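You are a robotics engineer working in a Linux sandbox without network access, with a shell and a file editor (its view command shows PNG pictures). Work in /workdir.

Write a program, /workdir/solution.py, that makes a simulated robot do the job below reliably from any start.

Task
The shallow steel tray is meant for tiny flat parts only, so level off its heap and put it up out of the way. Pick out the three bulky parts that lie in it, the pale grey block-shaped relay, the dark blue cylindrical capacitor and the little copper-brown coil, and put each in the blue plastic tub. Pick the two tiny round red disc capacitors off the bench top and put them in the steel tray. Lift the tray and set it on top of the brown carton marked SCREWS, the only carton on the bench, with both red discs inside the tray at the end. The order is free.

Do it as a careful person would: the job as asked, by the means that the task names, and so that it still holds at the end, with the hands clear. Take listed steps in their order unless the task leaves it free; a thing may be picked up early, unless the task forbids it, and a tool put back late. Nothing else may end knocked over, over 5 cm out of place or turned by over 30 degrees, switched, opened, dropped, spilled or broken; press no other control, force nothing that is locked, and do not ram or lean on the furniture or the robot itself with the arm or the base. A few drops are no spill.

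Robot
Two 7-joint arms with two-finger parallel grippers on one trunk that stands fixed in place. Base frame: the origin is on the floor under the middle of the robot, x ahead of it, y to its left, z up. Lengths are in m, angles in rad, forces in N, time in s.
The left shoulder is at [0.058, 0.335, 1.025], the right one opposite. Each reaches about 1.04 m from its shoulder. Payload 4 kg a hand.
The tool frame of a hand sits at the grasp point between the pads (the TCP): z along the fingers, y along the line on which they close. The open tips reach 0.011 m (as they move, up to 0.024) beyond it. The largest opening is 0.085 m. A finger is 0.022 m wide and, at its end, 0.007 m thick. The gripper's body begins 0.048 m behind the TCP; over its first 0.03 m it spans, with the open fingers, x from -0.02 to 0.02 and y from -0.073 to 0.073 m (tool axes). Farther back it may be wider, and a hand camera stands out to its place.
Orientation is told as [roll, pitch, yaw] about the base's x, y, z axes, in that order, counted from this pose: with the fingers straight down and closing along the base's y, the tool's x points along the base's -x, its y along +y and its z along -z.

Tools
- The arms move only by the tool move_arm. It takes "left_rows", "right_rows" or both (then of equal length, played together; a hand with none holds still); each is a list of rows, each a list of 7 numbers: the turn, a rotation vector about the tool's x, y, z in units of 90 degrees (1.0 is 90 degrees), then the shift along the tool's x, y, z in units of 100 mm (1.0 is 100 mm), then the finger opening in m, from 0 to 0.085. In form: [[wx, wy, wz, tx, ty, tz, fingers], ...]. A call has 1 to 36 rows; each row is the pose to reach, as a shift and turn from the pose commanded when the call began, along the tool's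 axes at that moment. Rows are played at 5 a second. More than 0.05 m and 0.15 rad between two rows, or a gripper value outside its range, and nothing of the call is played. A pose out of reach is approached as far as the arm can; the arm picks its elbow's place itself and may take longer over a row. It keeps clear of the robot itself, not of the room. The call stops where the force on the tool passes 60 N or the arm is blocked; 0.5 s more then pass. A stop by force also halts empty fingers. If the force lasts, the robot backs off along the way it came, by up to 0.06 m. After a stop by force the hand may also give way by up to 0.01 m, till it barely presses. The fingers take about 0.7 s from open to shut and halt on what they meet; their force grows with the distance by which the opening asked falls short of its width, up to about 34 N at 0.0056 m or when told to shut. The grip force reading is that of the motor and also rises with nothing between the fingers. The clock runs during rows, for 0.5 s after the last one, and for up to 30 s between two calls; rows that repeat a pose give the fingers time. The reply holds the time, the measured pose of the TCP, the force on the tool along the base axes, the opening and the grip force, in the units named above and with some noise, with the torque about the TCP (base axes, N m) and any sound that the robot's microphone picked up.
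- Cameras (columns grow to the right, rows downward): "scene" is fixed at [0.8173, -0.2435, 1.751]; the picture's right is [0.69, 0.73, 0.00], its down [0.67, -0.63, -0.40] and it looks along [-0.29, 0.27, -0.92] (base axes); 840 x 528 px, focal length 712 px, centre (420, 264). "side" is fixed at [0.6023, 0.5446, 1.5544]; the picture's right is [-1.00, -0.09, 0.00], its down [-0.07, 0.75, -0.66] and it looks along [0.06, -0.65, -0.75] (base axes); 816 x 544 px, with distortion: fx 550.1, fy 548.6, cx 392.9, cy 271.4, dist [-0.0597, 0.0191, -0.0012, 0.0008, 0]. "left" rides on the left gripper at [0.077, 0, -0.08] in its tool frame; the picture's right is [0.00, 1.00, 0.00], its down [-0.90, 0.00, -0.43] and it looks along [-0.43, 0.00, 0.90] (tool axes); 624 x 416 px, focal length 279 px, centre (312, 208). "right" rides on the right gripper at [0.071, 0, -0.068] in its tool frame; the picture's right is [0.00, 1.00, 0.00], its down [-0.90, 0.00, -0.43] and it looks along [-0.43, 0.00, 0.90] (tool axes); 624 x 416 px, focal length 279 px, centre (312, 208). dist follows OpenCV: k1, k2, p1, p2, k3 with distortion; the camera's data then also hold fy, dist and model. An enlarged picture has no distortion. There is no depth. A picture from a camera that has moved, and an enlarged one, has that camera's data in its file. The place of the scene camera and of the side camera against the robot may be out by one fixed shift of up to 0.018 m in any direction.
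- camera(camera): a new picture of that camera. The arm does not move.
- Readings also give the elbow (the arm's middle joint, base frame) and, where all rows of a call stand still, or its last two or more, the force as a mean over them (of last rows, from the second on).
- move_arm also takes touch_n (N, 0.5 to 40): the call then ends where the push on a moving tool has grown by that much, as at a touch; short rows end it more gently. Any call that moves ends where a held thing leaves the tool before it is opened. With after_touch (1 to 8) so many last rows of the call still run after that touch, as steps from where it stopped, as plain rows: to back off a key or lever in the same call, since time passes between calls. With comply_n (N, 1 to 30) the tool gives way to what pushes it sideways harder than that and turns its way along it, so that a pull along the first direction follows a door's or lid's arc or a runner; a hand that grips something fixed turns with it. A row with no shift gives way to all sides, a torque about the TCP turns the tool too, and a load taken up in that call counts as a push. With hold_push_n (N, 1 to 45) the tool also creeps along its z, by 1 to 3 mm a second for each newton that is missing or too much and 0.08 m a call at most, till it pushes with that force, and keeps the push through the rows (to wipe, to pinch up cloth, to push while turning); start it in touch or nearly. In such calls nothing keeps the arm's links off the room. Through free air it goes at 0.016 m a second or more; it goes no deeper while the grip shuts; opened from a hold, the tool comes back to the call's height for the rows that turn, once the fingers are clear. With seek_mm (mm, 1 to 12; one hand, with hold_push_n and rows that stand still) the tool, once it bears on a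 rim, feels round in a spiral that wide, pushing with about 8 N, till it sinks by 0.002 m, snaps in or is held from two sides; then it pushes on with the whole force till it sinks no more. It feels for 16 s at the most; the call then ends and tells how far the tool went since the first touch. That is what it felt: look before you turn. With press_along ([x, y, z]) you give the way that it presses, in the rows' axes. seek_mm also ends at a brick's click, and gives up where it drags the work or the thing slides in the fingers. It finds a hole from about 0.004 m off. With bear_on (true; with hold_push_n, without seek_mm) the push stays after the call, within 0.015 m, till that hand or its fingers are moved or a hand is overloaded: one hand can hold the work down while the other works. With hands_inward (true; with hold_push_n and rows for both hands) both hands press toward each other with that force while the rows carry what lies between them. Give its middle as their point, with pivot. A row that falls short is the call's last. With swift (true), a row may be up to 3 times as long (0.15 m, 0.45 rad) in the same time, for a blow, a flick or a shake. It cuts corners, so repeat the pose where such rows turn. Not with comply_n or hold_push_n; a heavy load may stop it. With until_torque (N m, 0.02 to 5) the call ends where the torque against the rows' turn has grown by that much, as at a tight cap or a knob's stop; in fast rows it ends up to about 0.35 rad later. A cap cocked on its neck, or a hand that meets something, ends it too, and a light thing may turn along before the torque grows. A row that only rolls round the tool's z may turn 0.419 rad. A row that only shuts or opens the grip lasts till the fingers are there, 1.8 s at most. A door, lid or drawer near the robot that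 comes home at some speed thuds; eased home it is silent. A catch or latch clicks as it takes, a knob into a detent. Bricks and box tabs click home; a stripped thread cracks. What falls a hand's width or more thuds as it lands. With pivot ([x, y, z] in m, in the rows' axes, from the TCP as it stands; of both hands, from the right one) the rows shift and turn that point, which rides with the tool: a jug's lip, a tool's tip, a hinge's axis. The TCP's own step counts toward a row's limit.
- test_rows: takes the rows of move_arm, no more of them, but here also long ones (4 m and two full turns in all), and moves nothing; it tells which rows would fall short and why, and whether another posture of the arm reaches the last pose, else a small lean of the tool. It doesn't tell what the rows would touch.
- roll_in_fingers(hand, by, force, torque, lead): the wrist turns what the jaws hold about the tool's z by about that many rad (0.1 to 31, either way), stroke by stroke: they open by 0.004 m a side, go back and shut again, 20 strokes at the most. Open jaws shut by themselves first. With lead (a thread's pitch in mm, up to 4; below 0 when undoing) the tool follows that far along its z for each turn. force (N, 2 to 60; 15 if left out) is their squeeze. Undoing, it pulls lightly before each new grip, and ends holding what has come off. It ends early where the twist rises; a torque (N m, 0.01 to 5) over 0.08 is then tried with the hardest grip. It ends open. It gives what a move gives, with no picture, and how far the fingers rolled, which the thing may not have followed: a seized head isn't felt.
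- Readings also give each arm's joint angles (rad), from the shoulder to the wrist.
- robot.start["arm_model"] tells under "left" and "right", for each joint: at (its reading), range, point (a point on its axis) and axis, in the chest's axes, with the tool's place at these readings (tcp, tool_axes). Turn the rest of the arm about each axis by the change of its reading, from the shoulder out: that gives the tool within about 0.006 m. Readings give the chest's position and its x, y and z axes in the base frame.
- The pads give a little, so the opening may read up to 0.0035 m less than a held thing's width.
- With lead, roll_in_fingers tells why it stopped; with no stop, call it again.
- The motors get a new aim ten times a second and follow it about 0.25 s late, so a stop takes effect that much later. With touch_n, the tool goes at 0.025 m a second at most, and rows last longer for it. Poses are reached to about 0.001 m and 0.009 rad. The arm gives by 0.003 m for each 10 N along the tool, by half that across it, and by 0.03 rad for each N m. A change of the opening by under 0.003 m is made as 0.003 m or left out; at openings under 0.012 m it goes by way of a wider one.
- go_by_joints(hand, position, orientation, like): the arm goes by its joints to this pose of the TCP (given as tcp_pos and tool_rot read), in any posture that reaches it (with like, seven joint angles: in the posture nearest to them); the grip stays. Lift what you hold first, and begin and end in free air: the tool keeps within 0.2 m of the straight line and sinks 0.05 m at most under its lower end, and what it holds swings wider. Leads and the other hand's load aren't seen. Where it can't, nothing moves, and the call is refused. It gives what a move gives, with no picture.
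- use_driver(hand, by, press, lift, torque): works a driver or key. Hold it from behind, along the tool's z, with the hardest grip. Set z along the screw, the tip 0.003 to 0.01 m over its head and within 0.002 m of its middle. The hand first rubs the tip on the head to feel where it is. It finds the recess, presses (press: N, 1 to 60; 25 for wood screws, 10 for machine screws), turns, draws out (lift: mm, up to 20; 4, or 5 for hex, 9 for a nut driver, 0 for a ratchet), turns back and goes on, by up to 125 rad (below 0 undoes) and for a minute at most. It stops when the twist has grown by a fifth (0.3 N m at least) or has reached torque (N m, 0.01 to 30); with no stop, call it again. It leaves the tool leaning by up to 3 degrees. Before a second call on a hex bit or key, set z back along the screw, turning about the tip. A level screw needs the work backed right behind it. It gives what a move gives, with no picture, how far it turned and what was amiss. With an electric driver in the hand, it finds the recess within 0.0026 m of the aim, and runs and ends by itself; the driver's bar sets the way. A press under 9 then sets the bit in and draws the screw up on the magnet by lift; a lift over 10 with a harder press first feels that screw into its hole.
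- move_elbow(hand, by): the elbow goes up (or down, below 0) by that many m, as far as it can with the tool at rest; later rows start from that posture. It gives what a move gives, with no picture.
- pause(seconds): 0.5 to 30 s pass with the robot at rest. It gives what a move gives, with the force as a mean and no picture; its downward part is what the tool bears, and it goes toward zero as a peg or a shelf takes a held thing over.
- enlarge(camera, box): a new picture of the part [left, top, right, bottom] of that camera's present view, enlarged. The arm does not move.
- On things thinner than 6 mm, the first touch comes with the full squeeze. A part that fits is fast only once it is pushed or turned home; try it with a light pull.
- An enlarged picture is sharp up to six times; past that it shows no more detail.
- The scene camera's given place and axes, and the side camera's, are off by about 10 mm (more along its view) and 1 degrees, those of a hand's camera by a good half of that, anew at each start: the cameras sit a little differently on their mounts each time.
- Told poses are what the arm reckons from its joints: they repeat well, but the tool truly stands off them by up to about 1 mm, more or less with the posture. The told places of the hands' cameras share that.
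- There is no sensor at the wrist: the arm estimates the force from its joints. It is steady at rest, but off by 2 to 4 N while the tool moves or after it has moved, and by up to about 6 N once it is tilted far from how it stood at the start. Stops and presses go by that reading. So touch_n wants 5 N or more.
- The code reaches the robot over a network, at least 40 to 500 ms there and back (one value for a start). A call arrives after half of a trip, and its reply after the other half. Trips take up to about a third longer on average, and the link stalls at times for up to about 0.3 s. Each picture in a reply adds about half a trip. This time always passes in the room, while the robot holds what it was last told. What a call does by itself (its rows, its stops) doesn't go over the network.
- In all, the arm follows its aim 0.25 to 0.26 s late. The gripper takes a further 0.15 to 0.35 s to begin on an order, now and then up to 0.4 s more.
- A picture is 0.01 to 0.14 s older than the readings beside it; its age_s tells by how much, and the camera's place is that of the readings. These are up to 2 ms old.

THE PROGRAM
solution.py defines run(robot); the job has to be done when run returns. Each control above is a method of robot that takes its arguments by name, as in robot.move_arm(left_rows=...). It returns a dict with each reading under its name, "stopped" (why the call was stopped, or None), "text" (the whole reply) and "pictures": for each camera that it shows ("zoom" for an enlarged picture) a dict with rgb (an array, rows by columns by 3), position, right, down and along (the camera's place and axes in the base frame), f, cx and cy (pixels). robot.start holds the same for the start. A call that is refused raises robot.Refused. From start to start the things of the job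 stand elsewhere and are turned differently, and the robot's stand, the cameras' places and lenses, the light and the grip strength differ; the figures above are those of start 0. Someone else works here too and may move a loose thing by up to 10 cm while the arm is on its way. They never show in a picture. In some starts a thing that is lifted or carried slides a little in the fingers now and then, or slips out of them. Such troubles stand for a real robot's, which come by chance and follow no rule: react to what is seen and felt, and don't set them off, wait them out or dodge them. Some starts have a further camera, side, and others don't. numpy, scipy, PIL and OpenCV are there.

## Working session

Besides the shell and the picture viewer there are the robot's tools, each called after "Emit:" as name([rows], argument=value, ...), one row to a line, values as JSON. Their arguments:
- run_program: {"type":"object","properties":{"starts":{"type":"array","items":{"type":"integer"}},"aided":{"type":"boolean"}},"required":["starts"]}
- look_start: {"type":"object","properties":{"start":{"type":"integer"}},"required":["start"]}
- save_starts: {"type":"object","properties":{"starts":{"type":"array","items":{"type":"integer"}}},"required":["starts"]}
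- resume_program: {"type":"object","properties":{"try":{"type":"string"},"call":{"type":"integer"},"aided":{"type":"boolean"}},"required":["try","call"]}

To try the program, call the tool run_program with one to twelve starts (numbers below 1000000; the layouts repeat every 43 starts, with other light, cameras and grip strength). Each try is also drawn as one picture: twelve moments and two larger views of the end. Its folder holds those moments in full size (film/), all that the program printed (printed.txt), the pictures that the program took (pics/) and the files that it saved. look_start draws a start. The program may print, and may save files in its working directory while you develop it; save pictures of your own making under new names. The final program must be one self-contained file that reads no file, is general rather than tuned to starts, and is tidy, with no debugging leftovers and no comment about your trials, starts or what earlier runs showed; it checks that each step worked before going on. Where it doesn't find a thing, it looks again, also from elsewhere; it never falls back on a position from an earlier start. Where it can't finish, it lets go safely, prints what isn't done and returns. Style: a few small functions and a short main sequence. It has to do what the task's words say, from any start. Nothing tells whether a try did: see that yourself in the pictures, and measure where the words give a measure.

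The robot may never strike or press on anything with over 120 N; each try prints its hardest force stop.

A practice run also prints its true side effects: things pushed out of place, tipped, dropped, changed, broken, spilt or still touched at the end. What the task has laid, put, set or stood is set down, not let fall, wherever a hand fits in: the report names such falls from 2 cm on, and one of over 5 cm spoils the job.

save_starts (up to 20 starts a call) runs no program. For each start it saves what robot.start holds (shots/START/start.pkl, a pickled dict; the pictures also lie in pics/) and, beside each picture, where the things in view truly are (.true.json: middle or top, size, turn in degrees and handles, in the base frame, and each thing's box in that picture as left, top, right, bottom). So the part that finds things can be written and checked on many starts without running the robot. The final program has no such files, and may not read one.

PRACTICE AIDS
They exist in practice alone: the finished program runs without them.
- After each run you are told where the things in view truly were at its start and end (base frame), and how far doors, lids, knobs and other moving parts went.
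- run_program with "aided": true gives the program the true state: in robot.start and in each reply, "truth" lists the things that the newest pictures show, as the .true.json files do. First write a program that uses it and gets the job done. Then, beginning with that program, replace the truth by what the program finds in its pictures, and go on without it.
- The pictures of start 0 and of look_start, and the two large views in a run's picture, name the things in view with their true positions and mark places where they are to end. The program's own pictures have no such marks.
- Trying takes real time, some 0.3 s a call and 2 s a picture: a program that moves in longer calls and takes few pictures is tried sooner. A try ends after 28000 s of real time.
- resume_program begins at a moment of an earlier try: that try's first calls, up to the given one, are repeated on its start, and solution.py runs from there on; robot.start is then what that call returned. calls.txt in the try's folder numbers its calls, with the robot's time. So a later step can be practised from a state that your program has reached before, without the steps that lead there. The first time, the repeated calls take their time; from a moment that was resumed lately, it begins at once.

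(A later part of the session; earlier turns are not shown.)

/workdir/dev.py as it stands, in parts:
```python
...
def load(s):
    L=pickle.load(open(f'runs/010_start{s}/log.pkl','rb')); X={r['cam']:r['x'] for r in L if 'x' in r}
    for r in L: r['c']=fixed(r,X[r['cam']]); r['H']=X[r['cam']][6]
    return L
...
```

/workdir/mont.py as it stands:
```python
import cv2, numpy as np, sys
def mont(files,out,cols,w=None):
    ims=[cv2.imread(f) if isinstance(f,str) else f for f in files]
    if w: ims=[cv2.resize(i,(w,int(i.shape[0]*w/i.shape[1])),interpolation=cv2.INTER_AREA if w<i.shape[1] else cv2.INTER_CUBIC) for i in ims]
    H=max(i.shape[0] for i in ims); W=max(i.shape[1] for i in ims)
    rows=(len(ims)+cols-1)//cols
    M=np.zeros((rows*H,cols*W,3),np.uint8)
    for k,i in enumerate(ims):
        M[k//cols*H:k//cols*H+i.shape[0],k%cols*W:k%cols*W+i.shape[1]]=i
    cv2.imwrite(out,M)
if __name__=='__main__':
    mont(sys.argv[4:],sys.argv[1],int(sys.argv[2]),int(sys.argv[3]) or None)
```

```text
truly, parts that move: far socket switch turns from -10 (shut) to 10 (open) degrees: -10 at the start, -10 to -10 on the way, -10 at the end; middle socket switch turns from -10 (shut) to 10 (open) degrees: -10 at the start, -10 to -10 on the way, -10 at the end; mains switch turns from -10 (shut) to 10 (open) degrees: 10 at the start, 10 to 10 on the way, 10 at the end; near socket switch turns from -10 (shut) to 10 (open) degrees: -10 at the start, -10 to -10 on the way, -10 at the end; sprung battery contact slides from 0 (shut) to 4 (open) mm: -0 at the start, -0 to -0 on the way, -0 at the end; black test button slides from 0 (shut) to 1 (open) mm: -0 at the start, -0 to -0 on the way, -0 at the end; tester switch turns from -10 (shut) to 10 (open) degrees: -10 at the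 start, -10 to -10 on the way, -10 at the end; red slider slides from 0 (shut) to 12 (open) mm: -0 at the start, -0 to -0 on the way, -0 at the end
All done.

start 1043: the program ran to its end; ended at 464 s after 233 calls; force stops 0; side effects: none; picture: runs/059_start1043/film.png
truly, at the start (base frame, m): relay middle [0.77, -0.01, 0.775], turned 180.0 degrees; blue parts tub middle [0.65, -0.125, 0.78], turned 180.0 degrees; capacitor middle [0.692, -0.006, 0.771], turned -90.0 degrees; choke coil middle [0.734, -0.012, 0.77], turned 180.0 degrees; disc capacitor middle [0.879, 0.127, 0.762], turned -153.0 degrees; parts tray middle [0.73, -0.01, 0.77], turned 175.0 degrees; disc capacitor middle [0.789, 0.215, 0.762], turned -94.0 degrees; spares box middle [0.74, -0.271, 0.805], turned 88.0 degrees; far socket switch middle [0.573, 0.345, 0.798], turned to -10.0 degrees (shut -10.0, open 10.0); black plug adapter middle [0.564, 0.401, 0.812], turned -120.0 degrees; iron rest middle [0.615, 0.12, 0.782], turned -92.0 degrees; middle socket switch middle [0.596, 0.383, 0.798], turned to -10.0 degrees (shut -10.0, open 10.0); heat sink middle [0.624, 0.284, 0.775], turned -130.0 degrees; extension board middle [0.579, 0.392, 0.778], turned -120.0 degrees; orange iron plug middle [0.59, 0.434, 0.808], turned -120.0 degrees; mains switch middle [0.528, -0.284, 0.637], turned to 10.0 degrees (shut -10.0, open 10.0)
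truly, at the end (base frame, m): relay middle [0.673, -0.119, 0.775], turned -110.0 degrees; blue parts tub middle [0.649, -0.125, 0.78], turned 180.0 degrees; capacitor middle [0.629, -0.135, 0.771], turned 80.0 degrees; choke coil middle [0.612, -0.125, 0.77], turned -172.0 degrees; disc capacitor middle [0.709, -0.274, 0.856], turned 173.0 degrees; parts tray middle [0.741, -0.272, 0.86], turned -173.0 degrees; disc capacitor middle [0.746, -0.275, 0.856], turned -24.0 degrees; spares box middle [0.74, -0.271, 0.805], turned 88.0 degrees; black plug adapter middle [0.564, 0.401, 0.812], turned -120.0 degrees; orange iron plug middle [0.59, 0.434, 0.808], turned -120.0 degrees; middle socket switch middle [0.596, 0.383, 0.798], turned to -10.0 degrees (shut -10.0, open 10.0); near socket switch middle [0.617, 0.419, 0.798], turned to -10.0 degrees (shut -10.0, open 10.0); far socket switch middle [0.573, 0.345, 0.798], turned to -10.0 degrees (shut -10.0, open 10.0); extension board middle [0.579, 0.392, 0.778], turned -120.0 degrees; soldering iron middle [0.621, 0.349, 0.773], turned -123.0 degrees; silver capacitor middle [0.679, 0.388, 0.767], turned -150.0 degrees
truly, parts that move: far socket switch turns from -10 (shut) to 10 (open) degrees: -10 at the start, -10 to -10 on the way, -10 at the end; middle socket switch turns from -10 (shut) to 10 (open) degrees: -10 at the start, -10 to -10 on the way, -10 at the end; mains switch turns from -10 (shut) to 10 (open) degrees: 10 at the start, 10 to 10 on the way, 10 at the end; near socket switch turns from -10 (shut) to 10 (open) degrees: -10 at the start, -10 to -10 on the way, -10 at the end; sprung battery contact slides from 0 (shut) to 4 (open) mm: -0 at the start, -0 to -0 on the way, -0 at the end; tester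 switch turns from -10 (shut) to 10 (open) degrees: -10 at the start, -10 to -10 on the way, -10 at the end; black test button slides from 0 (shut) to 1 (open) mm: -0 at the start, -0 to -0 on the way, -0 at the end; red slider slides from 0 (shut) to 12 (open) mm: -0 at the start, -0 to -0 on the way, -0 at the end
All done.

start 1044: the program ran to its end; ended at 471 s after 275 calls; force stops 0; side effects: none; picture: runs/059_start1044/film.png
truly, at the start (base frame, m): relay middle [0.72, -0.01, 0.775], turned 180.0 degrees; blue parts tub middle [0.797, -0.188, 0.78], turned 133.0 degrees; capacitor middle [0.642, -0.006, 0.771], turned -90.0 degrees; choke coil middle [0.684, -0.012, 0.77], turned 180.0 degrees; disc capacitor middle [0.671, 0.087, 0.762], turned -21.0 degrees; parts tray middle [0.68, -0.01, 0.77], turned 175.0 degrees; disc capacitor middle [0.802, 0.368, 0.762], turned -145.0 degrees; spares box middle [0.601, -0.189, 0.805], turned -173.0 degrees; far socket switch middle [0.523, 0.345, 0.798], turned to -10.0 degrees (shut -10.0, open 10.0); black plug adapter middle [0.514, 0.401, 0.812], turned -120.0 degrees; middle socket switch middle [0.546, 0.383, 0.798], turned to -10.0 degrees (shut -10.0, open 10.0); heat sink middle [0.574, 0.284, 0.775], turned -130.0 degrees; orange iron plug middle [0.54, 0.434, 0.808], turned -120.0 degrees; extension board middle [0.529, 0.392, 0.778], turned -120.0 degrees; near socket switch middle [0.567, 0.419, 0.798], turned to -10.0 degrees (shut -10.0, open 10.0); soldering iron middle [0.571, 0.349, 0.773], turned -123.0 degrees
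truly, at the end (base frame, m): relay middle [0.82, -0.2, 0.775], turned -158.0 degrees; blue parts tub middle [0.798, -0.188, 0.78], turned 133.0 degrees; capacitor middle [0.789, -0.17, 0.771], turned -116.0 degrees; choke coil middle [0.772, -0.159, 0.77], turned 140.0 degrees; disc capacitor middle [0.569, -0.197, 0.856], turned 179.0 degrees; parts tray middle [0.603, -0.189, 0.86], turned -162.0 degrees; disc capacitor middle [0.598, -0.184, 0.856], turned 172.0 degrees; spares box middle [0.601, -0.189, 0.805], turned -173.0 degrees; black plug adapter middle [0.514, 0.401, 0.812], turned -120.0 degrees; orange iron plug middle [0.54, 0.434, 0.808], turned -120.0 degrees; near socket switch middle [0.567, 0.419, 0.798], turned to -10.0 degrees (shut -10.0, open 10.0); middle socket switch middle [0.546, 0.383, 0.798], turned to -10.0 degrees (shut -10.0, open 10.0); far socket switch middle [0.523, 0.345, 0.798], turned to -10.0 degrees (shut -10.0, open 10.0); extension board middle [0.529, 0.392, 0.778], turned -120.0 degrees; soldering iron middle [0.571, 0.349, 0.773], turned -123.0 degrees; silver capacitor middle [0.629, 0.388, 0.767], turned -150.0 degrees
truly, parts that move: far socket switch turns from -10 (shut) to 10 (open) degrees: -10 at the start, -10 to -10 on the way, -10 at the end; middle socket switch turns from -10 (shut) to 10 (open) degrees: -10 at the start, -10 to -10 on the way, -10 at the end; near socket switch turns from -10 (shut) to 10 (open) degrees: -10 at the start, -10 to -10 on the way, -10 at the end; sprung battery contact slides from 0 (shut) to 4 (open) mm: -0 at the start, -0 to -0 on the way, -0 at the end; black test button slides from 0 (shut) to 1 (open) mm: -0 at the start, -0 to -0 on the way, -0 at the end; tester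 switch turns from -10 (shut) to 10 (open) degrees: -10 at the start, -10 to -10 on the way, -10 at the end; mains switch turns from -10 (shut) to 10 (open) degrees: 10 at the start, 10 to 10 on the way, 10 at the end; red slider slides from 0 (shut) to 12 (open) mm: -0 at the start, -0 to -0 on the way, -0 at the end
All done.

start 1045: the program ran to its end; ended at 457 s after 233 calls; force stops 0; side effects: none; picture: runs/059_start1045/film.png
truly, at the start (base frame, m): relay middle [0.72, -0.01, 0.775], turned 180.0 degrees; blue parts tub middle [0.622, -0.142, 0.78], turned 176.0 degrees; capacitor middle [0.642, -0.006, 0.771], turned -90.0 degrees; choke coil middle [0.684, -0.012, 0.77], turned 180.0 degrees; disc capacitor middle [0.678, 0.252, 0.762], turned -79.0 degrees; parts tray middle [0.68, -0.01, 0.77], turned 175.0 degrees; disc capacitor middle [0.795, 0.3, 0.762], turned 65.0 degrees; spares box middle [0.641, -0.289, 0.805], turned -82.0 degrees; far socket switch middle [0.523, 0.345, 0.798], turned to -10.0 degrees (shut -10.0, open 10.0); black plug adapter middle [0.514, 0.401, 0.812], turned -120.0 degrees; iron rest middle [0.565, 0.12, 0.782], turned -92.0 degrees; heat sink middle [0.574, 0.284, 0.775], turned -130.0 degrees; middle socket switch middle [0.546, 0.383, 0.798], turned to -10.0 degrees (shut -10.0, open 10.0); orange iron plug middle [0.54, 0.434, 0.808], turned -120.0 degrees; extension board middle [0.529, 0.392, 0.778], turned -120.0 degrees; near socket switch middle [0.567, 0.419, 0.798], turned to -10.0 degrees (shut -10.0, open 10.0)
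truly, at the end (base frame, m): relay middle [0.649, -0.138, 0.775], turned -104.0 degrees; blue parts tub middle [0.624, -0.141, 0.78], turned 176.0 degrees; capacitor middle [0.612, -0.146, 0.771], turned -126.0 degrees; choke coil middle [0.592, -0.136, 0.77], turned -174.0 degrees; disc capacitor middle [0.612, -0.294, 0.856], turned 157.0 degrees; parts tray middle [0.644, -0.291, 0.86], turned -171.0 degrees; disc capacitor middle [0.643, -0.285, 0.856], turned 75.0 degrees; spares box middle [0.641, -0.289, 0.805], turned -82.0 degrees; black plug adapter middle [0.514, 0.401, 0.812], turned -120.0 degrees; orange iron plug middle [0.54, 0.434, 0.808], turned -120.0 degrees; near socket switch middle [0.567, 0.419, 0.798], turned to -10.0 degrees (shut -10.0, open 10.0); middle socket switch middle [0.546, 0.383, 0.798], turned to -10.0 degrees (shut -10.0, open 10.0); far socket switch middle [0.523, 0.345, 0.798], turned to -10.0 degrees (shut -10.0, open 10.0); extension board middle [0.529, 0.392, 0.778], turned -120.0 degrees; soldering iron middle [0.571, 0.349, 0.773], turned -123.0 degrees; silver capacitor middle [0.629, 0.388, 0.767], turned -150.0 degrees
truly, parts that move: far socket switch turns from -10 (shut) to 10 (open) degrees: -10 at the start, -10 to -10 on the way, -10 at the end; middle socket switch turns from -10 (shut) to 10 (open) degrees: -10 at the start, -10 to -10 on the way, -10 at the end; near socket switch turns from -10 (shut) to 10 (open) degrees: -10 at the start, -10 to -10 on the way, -10 at the end; sprung battery contact slides from 0 (shut) to 4 (open) mm: -0 at the start, -0 to -0 on the way, -0 at the end; black test button slides from 0 (shut) to 1 (open) mm: -0 at the start, -0 to -0 on the way, -0 at the end;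 tester switch turns from -10 (shut) to 10 (open) degrees: -10 at the start, -10 to -10 on the way, -10 at the end; mains switch turns from -10 (shut) to 10 (open) degrees: 10 at the start, 10 to 10 on the way, 10 at the end; red slider slides from 0 (shut) to 12 (open) mm: -0 at the start, -0 to -0 on the way, -0 at the end
All done.

start 1046: the program ran to its end; ended at 372 s after 233 calls; force stops 0; side effects: none; picture: runs/059_start1046/film.png
truly, at the start (base frame, m): relay middle [0.72, -0.01, 0.775], turned 180.0 degrees; blue parts tub middle [0.6, -0.125, 0.78], turned 180.0 degrees; capacitor middle [0.642, -0.006, 0.771], turned -90.0 degrees; choke coil middle [0.684, -0.012, 0.77], turned 180.0 degrees; disc capacitor middle [0.797, 0.245, 0.762], turned -109.0 degrees; parts tray middle [0.68, -0.01, 0.77], turned 175.0 degrees; disc capacitor middle [0.699, 0.292, 0.762], turned -129.0 degrees; spares box middle [0.589, -0.274, 0.805], turned 80.0 degrees; far socket switch middle [0.523, 0.345, 0.798], turned to -10.0 degrees (shut -10.0, open 10.0); black plug adapter middle [0.514, 0.401, 0.812], turned -120.0 degrees; middle socket switch middle [0.546, 0.383, 0.798], turned to -10.0 degrees (shut -10.0, open 10.0); heat sink middle [0.574, 0.284, 0.775], turned -130.0 degrees; orange iron plug middle [0.54, 0.434, 0.808], turned -120.0 degrees; extension board middle [0.529, 0.392, 0.778], turned -120.0 degrees; iron rest middle [0.565, 0.12, 0.782], turned -92.0 degrees; near socket switch middle [0.567, 0.419, 0.798], turned to -10.0 degrees (shut -10.0, open 10.0)
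truly, at the end (base frame, m): relay middle [0.625, -0.116, 0.775], turned -100.0 degrees; blue parts tub middle [0.601, -0.124, 0.78], turned 180.0 degrees; capacitor middle [0.596, -0.132, 0.771], turned -120.0 degrees; choke coil middle [0.572, -0.125, 0.77], turned 159.0 degrees; disc capacitor middle [0.557, -0.28, 0.856], turned 176.0 degrees; parts tray middle [0.591, -0.274, 0.86], turned -169.0 degrees; disc capacitor middle [0.593, -0.273, 0.856], turned -14.0 degrees; spares box middle [0.589, -0.274, 0.805], turned 80.0 degrees; black plug adapter middle [0.514, 0.401, 0.812], turned -120.0 degrees; orange iron plug middle [0.54, 0.434, 0.808], turned -120.0 degrees; near socket switch middle [0.567, 0.419, 0.798], turned to -10.0 degrees (shut -10.0, open 10.0); middle socket switch middle [0.546, 0.383, 0.798], turned to -10.0 degrees (shut -10.0, open 10.0); far socket switch middle [0.523, 0.345, 0.798], turned to -10.0 degrees (shut -10.0, open 10.0); extension board middle [0.529, 0.392, 0.778], turned -120.0 degrees; soldering iron middle [0.571, 0.349, 0.773], turned -123.0 degrees; silver capacitor middle [0.629, 0.388, 0.767], turned -150.0 degrees
truly, parts that move: far socket switch turns from -10 (shut) to 10 (open) degrees: -10 at the start, -10 to -10 on the way, -10 at the end; middle socket switch turns from -10 (shut) to 10 (open) degrees: -10 at the start, -10 to -10 on the way, -10 at the end; near socket switch turns from -10 (shut) to 10 (open) degrees: -10 at the start, -10 to -10 on the way, -10 at the end; sprung battery contact slides from 0 (shut) to 4 (open) mm: -0 at the start, -0 to -0 on the way, -0 at the end; black test button slides from 0 (shut) to 1 (open) mm: -0 at the start, -0 to -0 on the way, -0 at the end; tester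 switch turns from -10 (shut) to 10 (open) degrees: -10 at the start, -10 to -10 on the way, -10 at the end; mains switch turns from -10 (shut) to 10 (open) degrees: 10 at the start, 10 to 10 on the way, 10 at the end; red slider slides from 0 (shut) to 12 (open) mm: -0 at the start, -0 to -0 on the way, -0 at the end
All done.

start 1047: the program ran to its end; ended at 384 s after 232 calls; force stops 0; side effects: none; picture: runs/059_start1047/film.png
truly, at the start (base frame, m): relay middle [0.77, -0.01, 0.775], turned -180.0 degrees; blue parts tub middle [0.84, -0.175, 0.78], turned -150.0 degrees; capacitor middle [0.692, -0.006, 0.771], turned -90.0 degrees; choke coil middle [0.734, -0.012, 0.77], turned -180.0 degrees; disc capacitor middle [0.738, 0.278, 0.762], turned -53.0 degrees; parts tray middle [0.73, -0.01, 0.77], turned 175.0 degrees; disc capacitor middle [0.793, 0.08, 0.762], turned 63.0 degrees; spares box middle [0.64, -0.201, 0.805], turned 12.0 degrees; far socket switch middle [0.573, 0.345, 0.798], turned to -10.0 degrees (shut -10.0, open 10.0); black plug adapter middle [0.564, 0.401, 0.812], turned -120.0 degrees; middle socket switch middle [0.595, 0.383, 0.798], turned to -10.0 degrees (shut -10.0, open 10.0); iron rest middle [0.615, 0.12, 0.782], turned -92.0 degrees; orange iron plug middle [0.59, 0.434, 0.808], turned -120.0 degrees; heat sink middle [0.624, 0.284, 0.775], turned -130.0 degrees; extension board middle [0.578, 0.393, 0.778], turned -120.0 degrees; near socket switch middle [0.616, 0.419, 0.798], turned to -10.0 degrees (shut -10.0, open 10.0)
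truly, at the end (base frame, m): relay middle [0.865, -0.162, 0.775], turned 139.0 degrees; blue parts tub middle [0.84, -0.177, 0.78], turned -150.0 degrees; capacitor middle [0.837, -0.182, 0.771], turned -148.0 degrees; choke coil middle [0.809, -0.196, 0.77], turned -173.0 degrees; disc capacitor middle [0.616, -0.209, 0.856], turned -11.0 degrees; parts tray middle [0.641, -0.201, 0.86], turned -169.0 degrees; disc capacitor middle [0.645, -0.202, 0.856], turned -4.0 degrees; spares box middle [0.64, -0.201, 0.805], turned 12.0 degrees; black plug adapter middle [0.564, 0.401, 0.812], turned -120.0 degrees; orange iron plug middle [0.59, 0.434, 0.808], turned -120.0 degrees; middle socket switch middle [0.595, 0.383, 0.798], turned to -10.0 degrees (shut -10.0, open 10.0); far socket switch middle [0.573, 0.345, 0.798], turned to -10.0 degrees (shut -10.0, open 10.0); near socket switch middle [0.616, 0.419, 0.798], turned to -10.0 degrees (shut -10.0, open 10.0); extension board middle [0.578, 0.393, 0.778], turned -120.0 degrees; soldering iron middle [0.621, 0.35, 0.773], turned -123.0 degrees; silver capacitor middle [0.679, 0.389, 0.767], turned -150.0 degrees
truly, parts that move: far socket switch turns from -10 (shut) to 10 (open) degrees: -10 at the start, -10 to -10 on the way, -10 at the end; middle socket switch turns from -10 (shut) to 10 (open) degrees: -10 at the start, -10 to -10 on the way, -10 at the end; near socket switch turns from -10 (shut) to 10 (open) degrees: -10 at the start, -10 to -10 on the way, -10 at the end; sprung battery contact slides from 0 (shut) to 4 (open) mm: -0 at the start, -0 to -0 on the way, -0 at the end; tester switch turns from -10 (shut) to 10 (open) degrees: -10 at the start, -10 to -10 on the way, -10 at the end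; black test button slides from 0 (shut) to 1 (open) mm: -0 at the start, -0 to -0 on the way, -0 at the end; mains switch turns from -10 (shut) to 10 (open) degrees: 10 at the start, 10 to 10 on the way, 10 at the end; red slider slides from 0 (shut) to 12 (open) mm: -0 at the start, -0 to -0 on the way, -0 at the end
All done.
```

```bash
cd /workdir; cmp solution.py final_v4.py && cmp solution.py runs/059_start1047/solution.py && echo same && python - <<'E'
import glob, json, cv2, os
from mont import mont
def tag(f):
    im=cv2.imread(f); im=cv2.resize(im,(200,133),interpolation=cv2.INTER_AREA)
    p=json.load(open(f[:-3]+'json'))['position']
    cv2.putText(im,f"{os.path.basename(f)[:5]} {p[0]:.2f} {p[1]:.2f} {p[2]:.2f}",(3,12),0,0.4,(0,255,255),1,cv2.LINE_AA)
    return im
for k in (1040,1041,1042,1044):
    fs=sorted(glob.glob(f'runs/059_start{k}/pics/*.png'))[19:]
    mont([tag(f) for f in fs],f'check_{k}.png',9)
E
```

```text
same
```

View /workdir/check_1040.png

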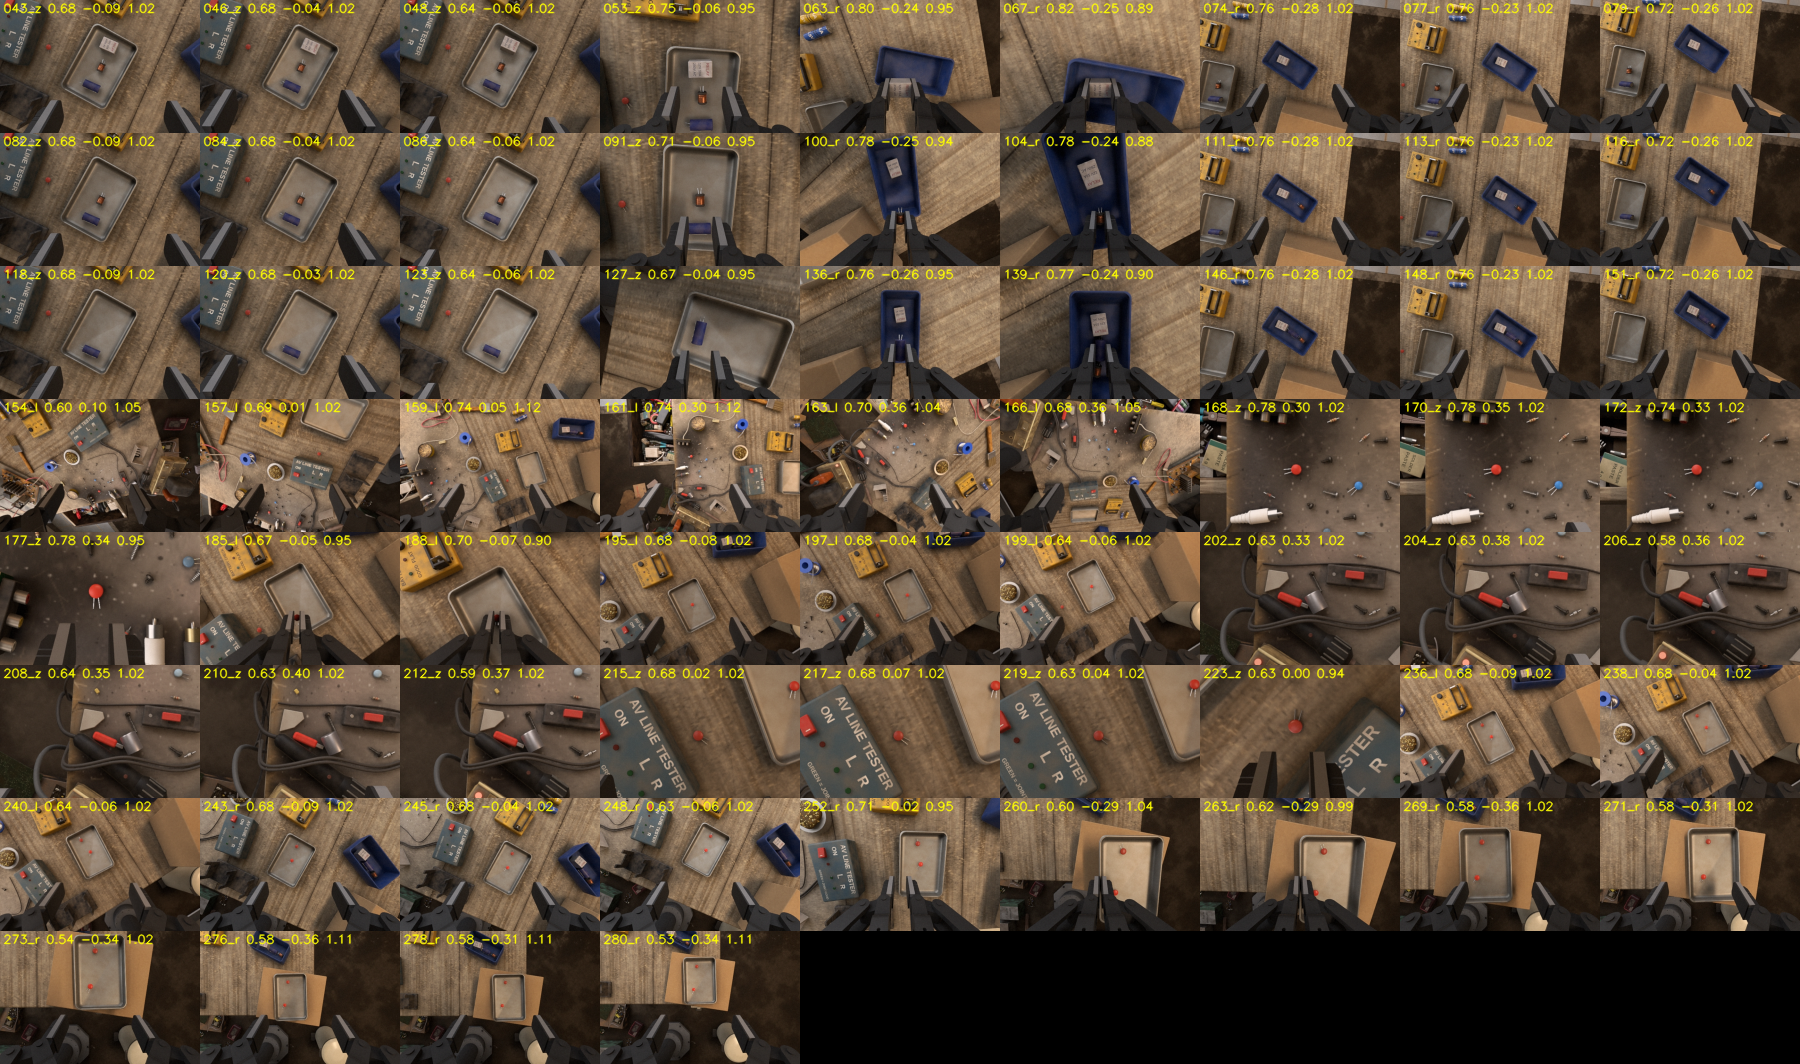

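View /workdir/check_1041.png

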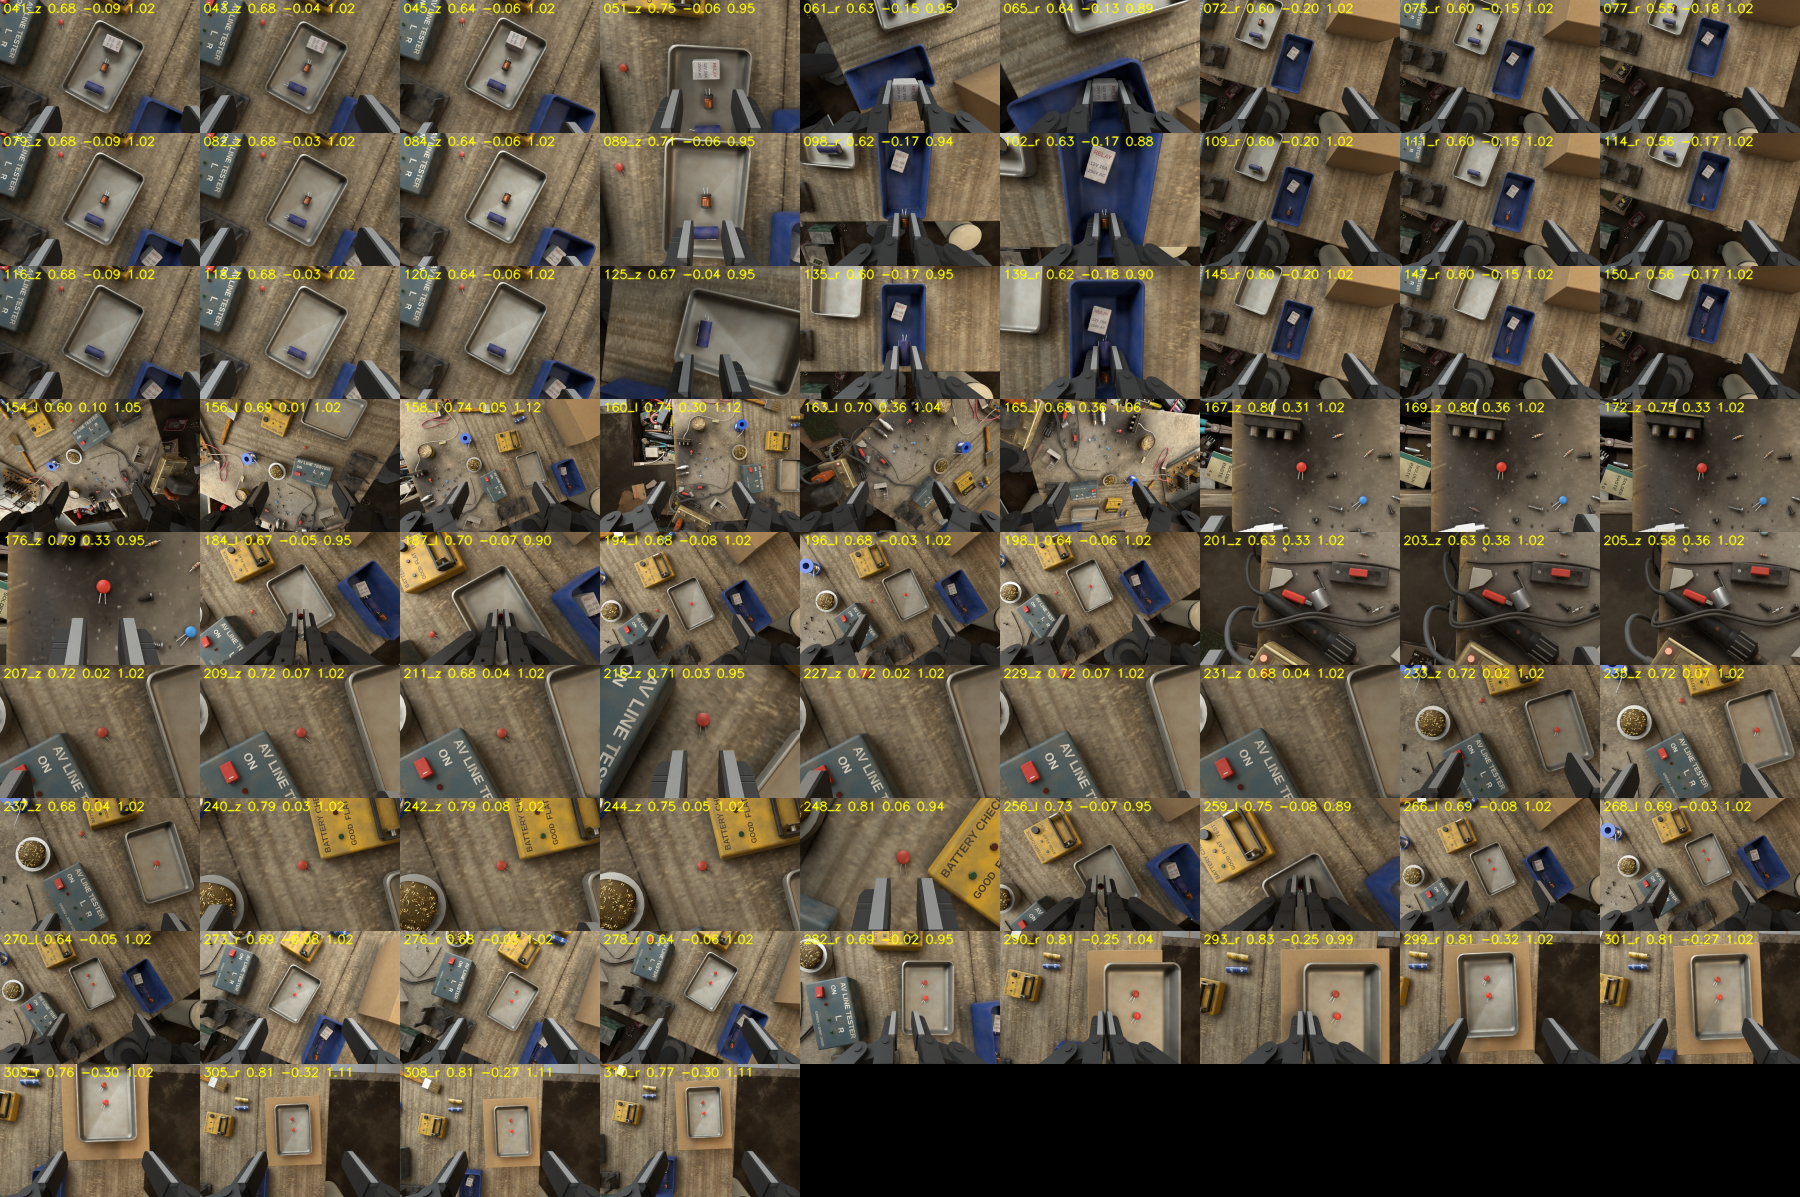

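View /workdir/check_1042.png

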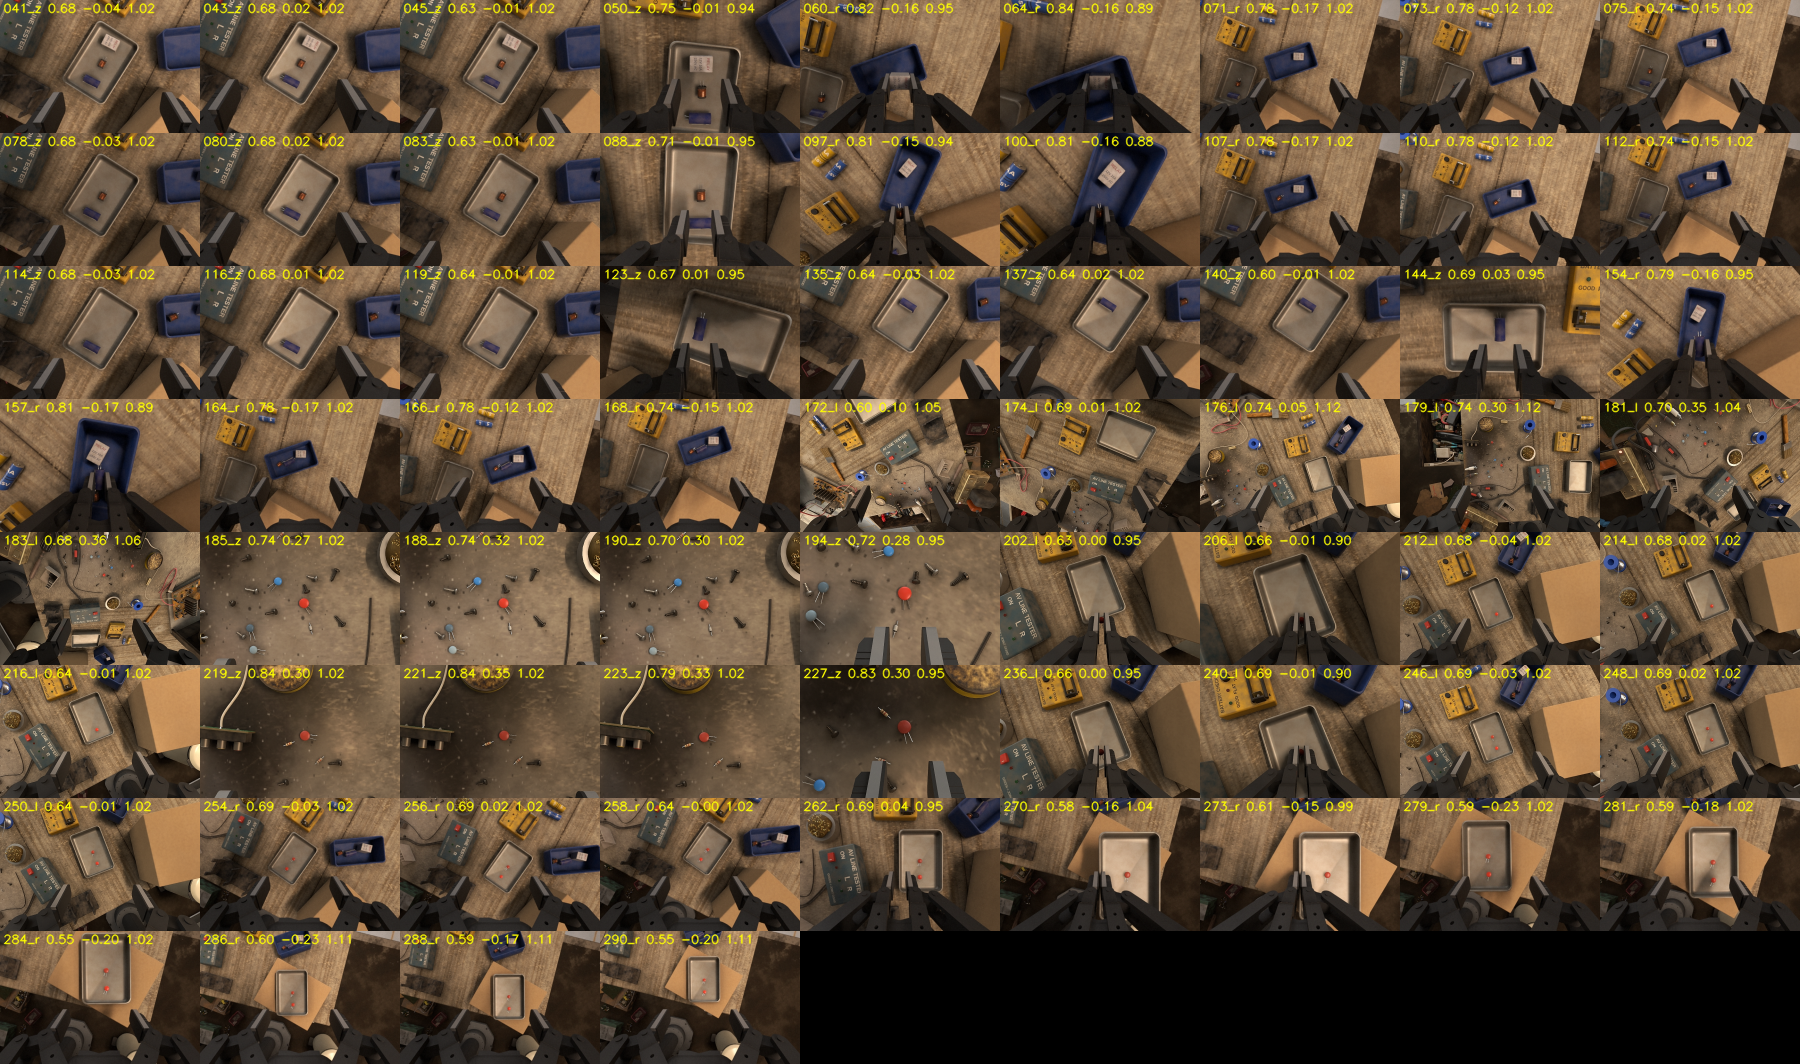

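View /workdir/check_1044.png

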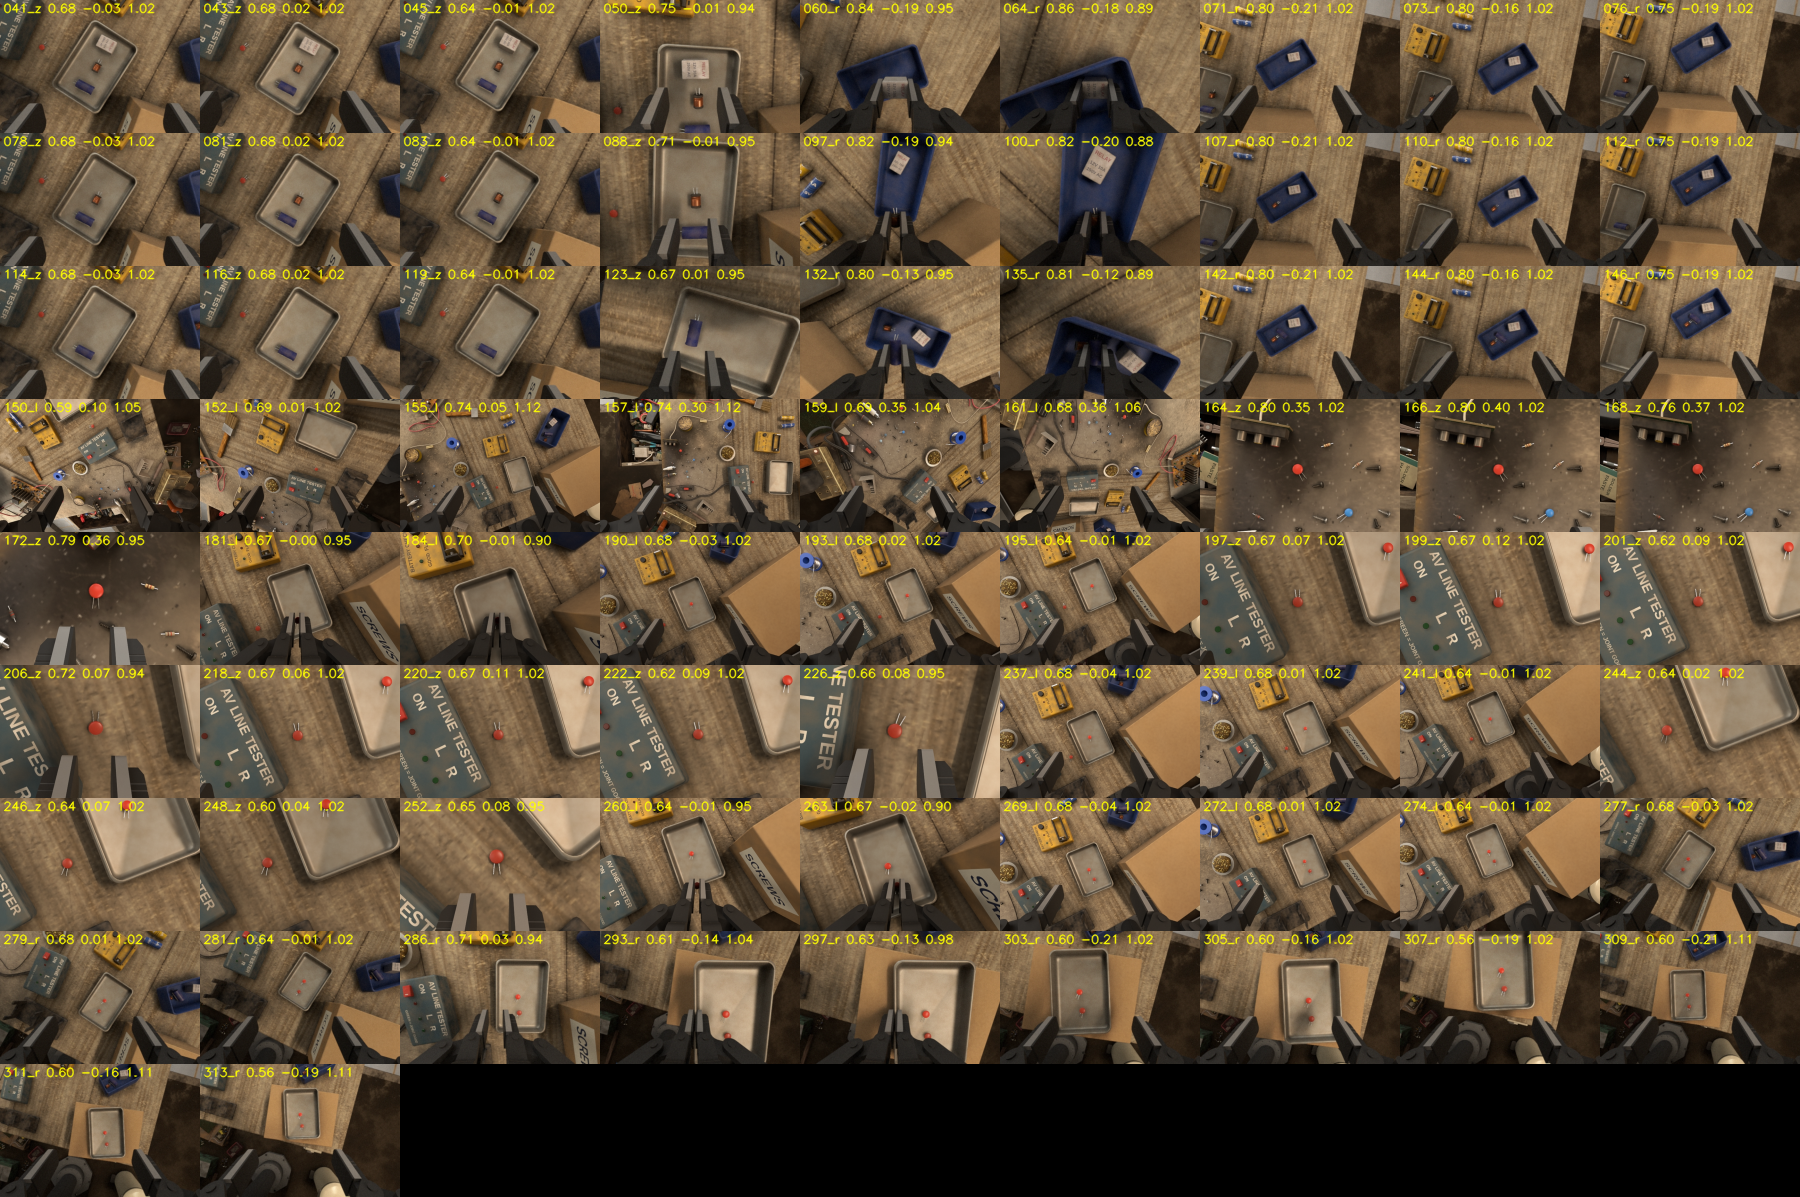

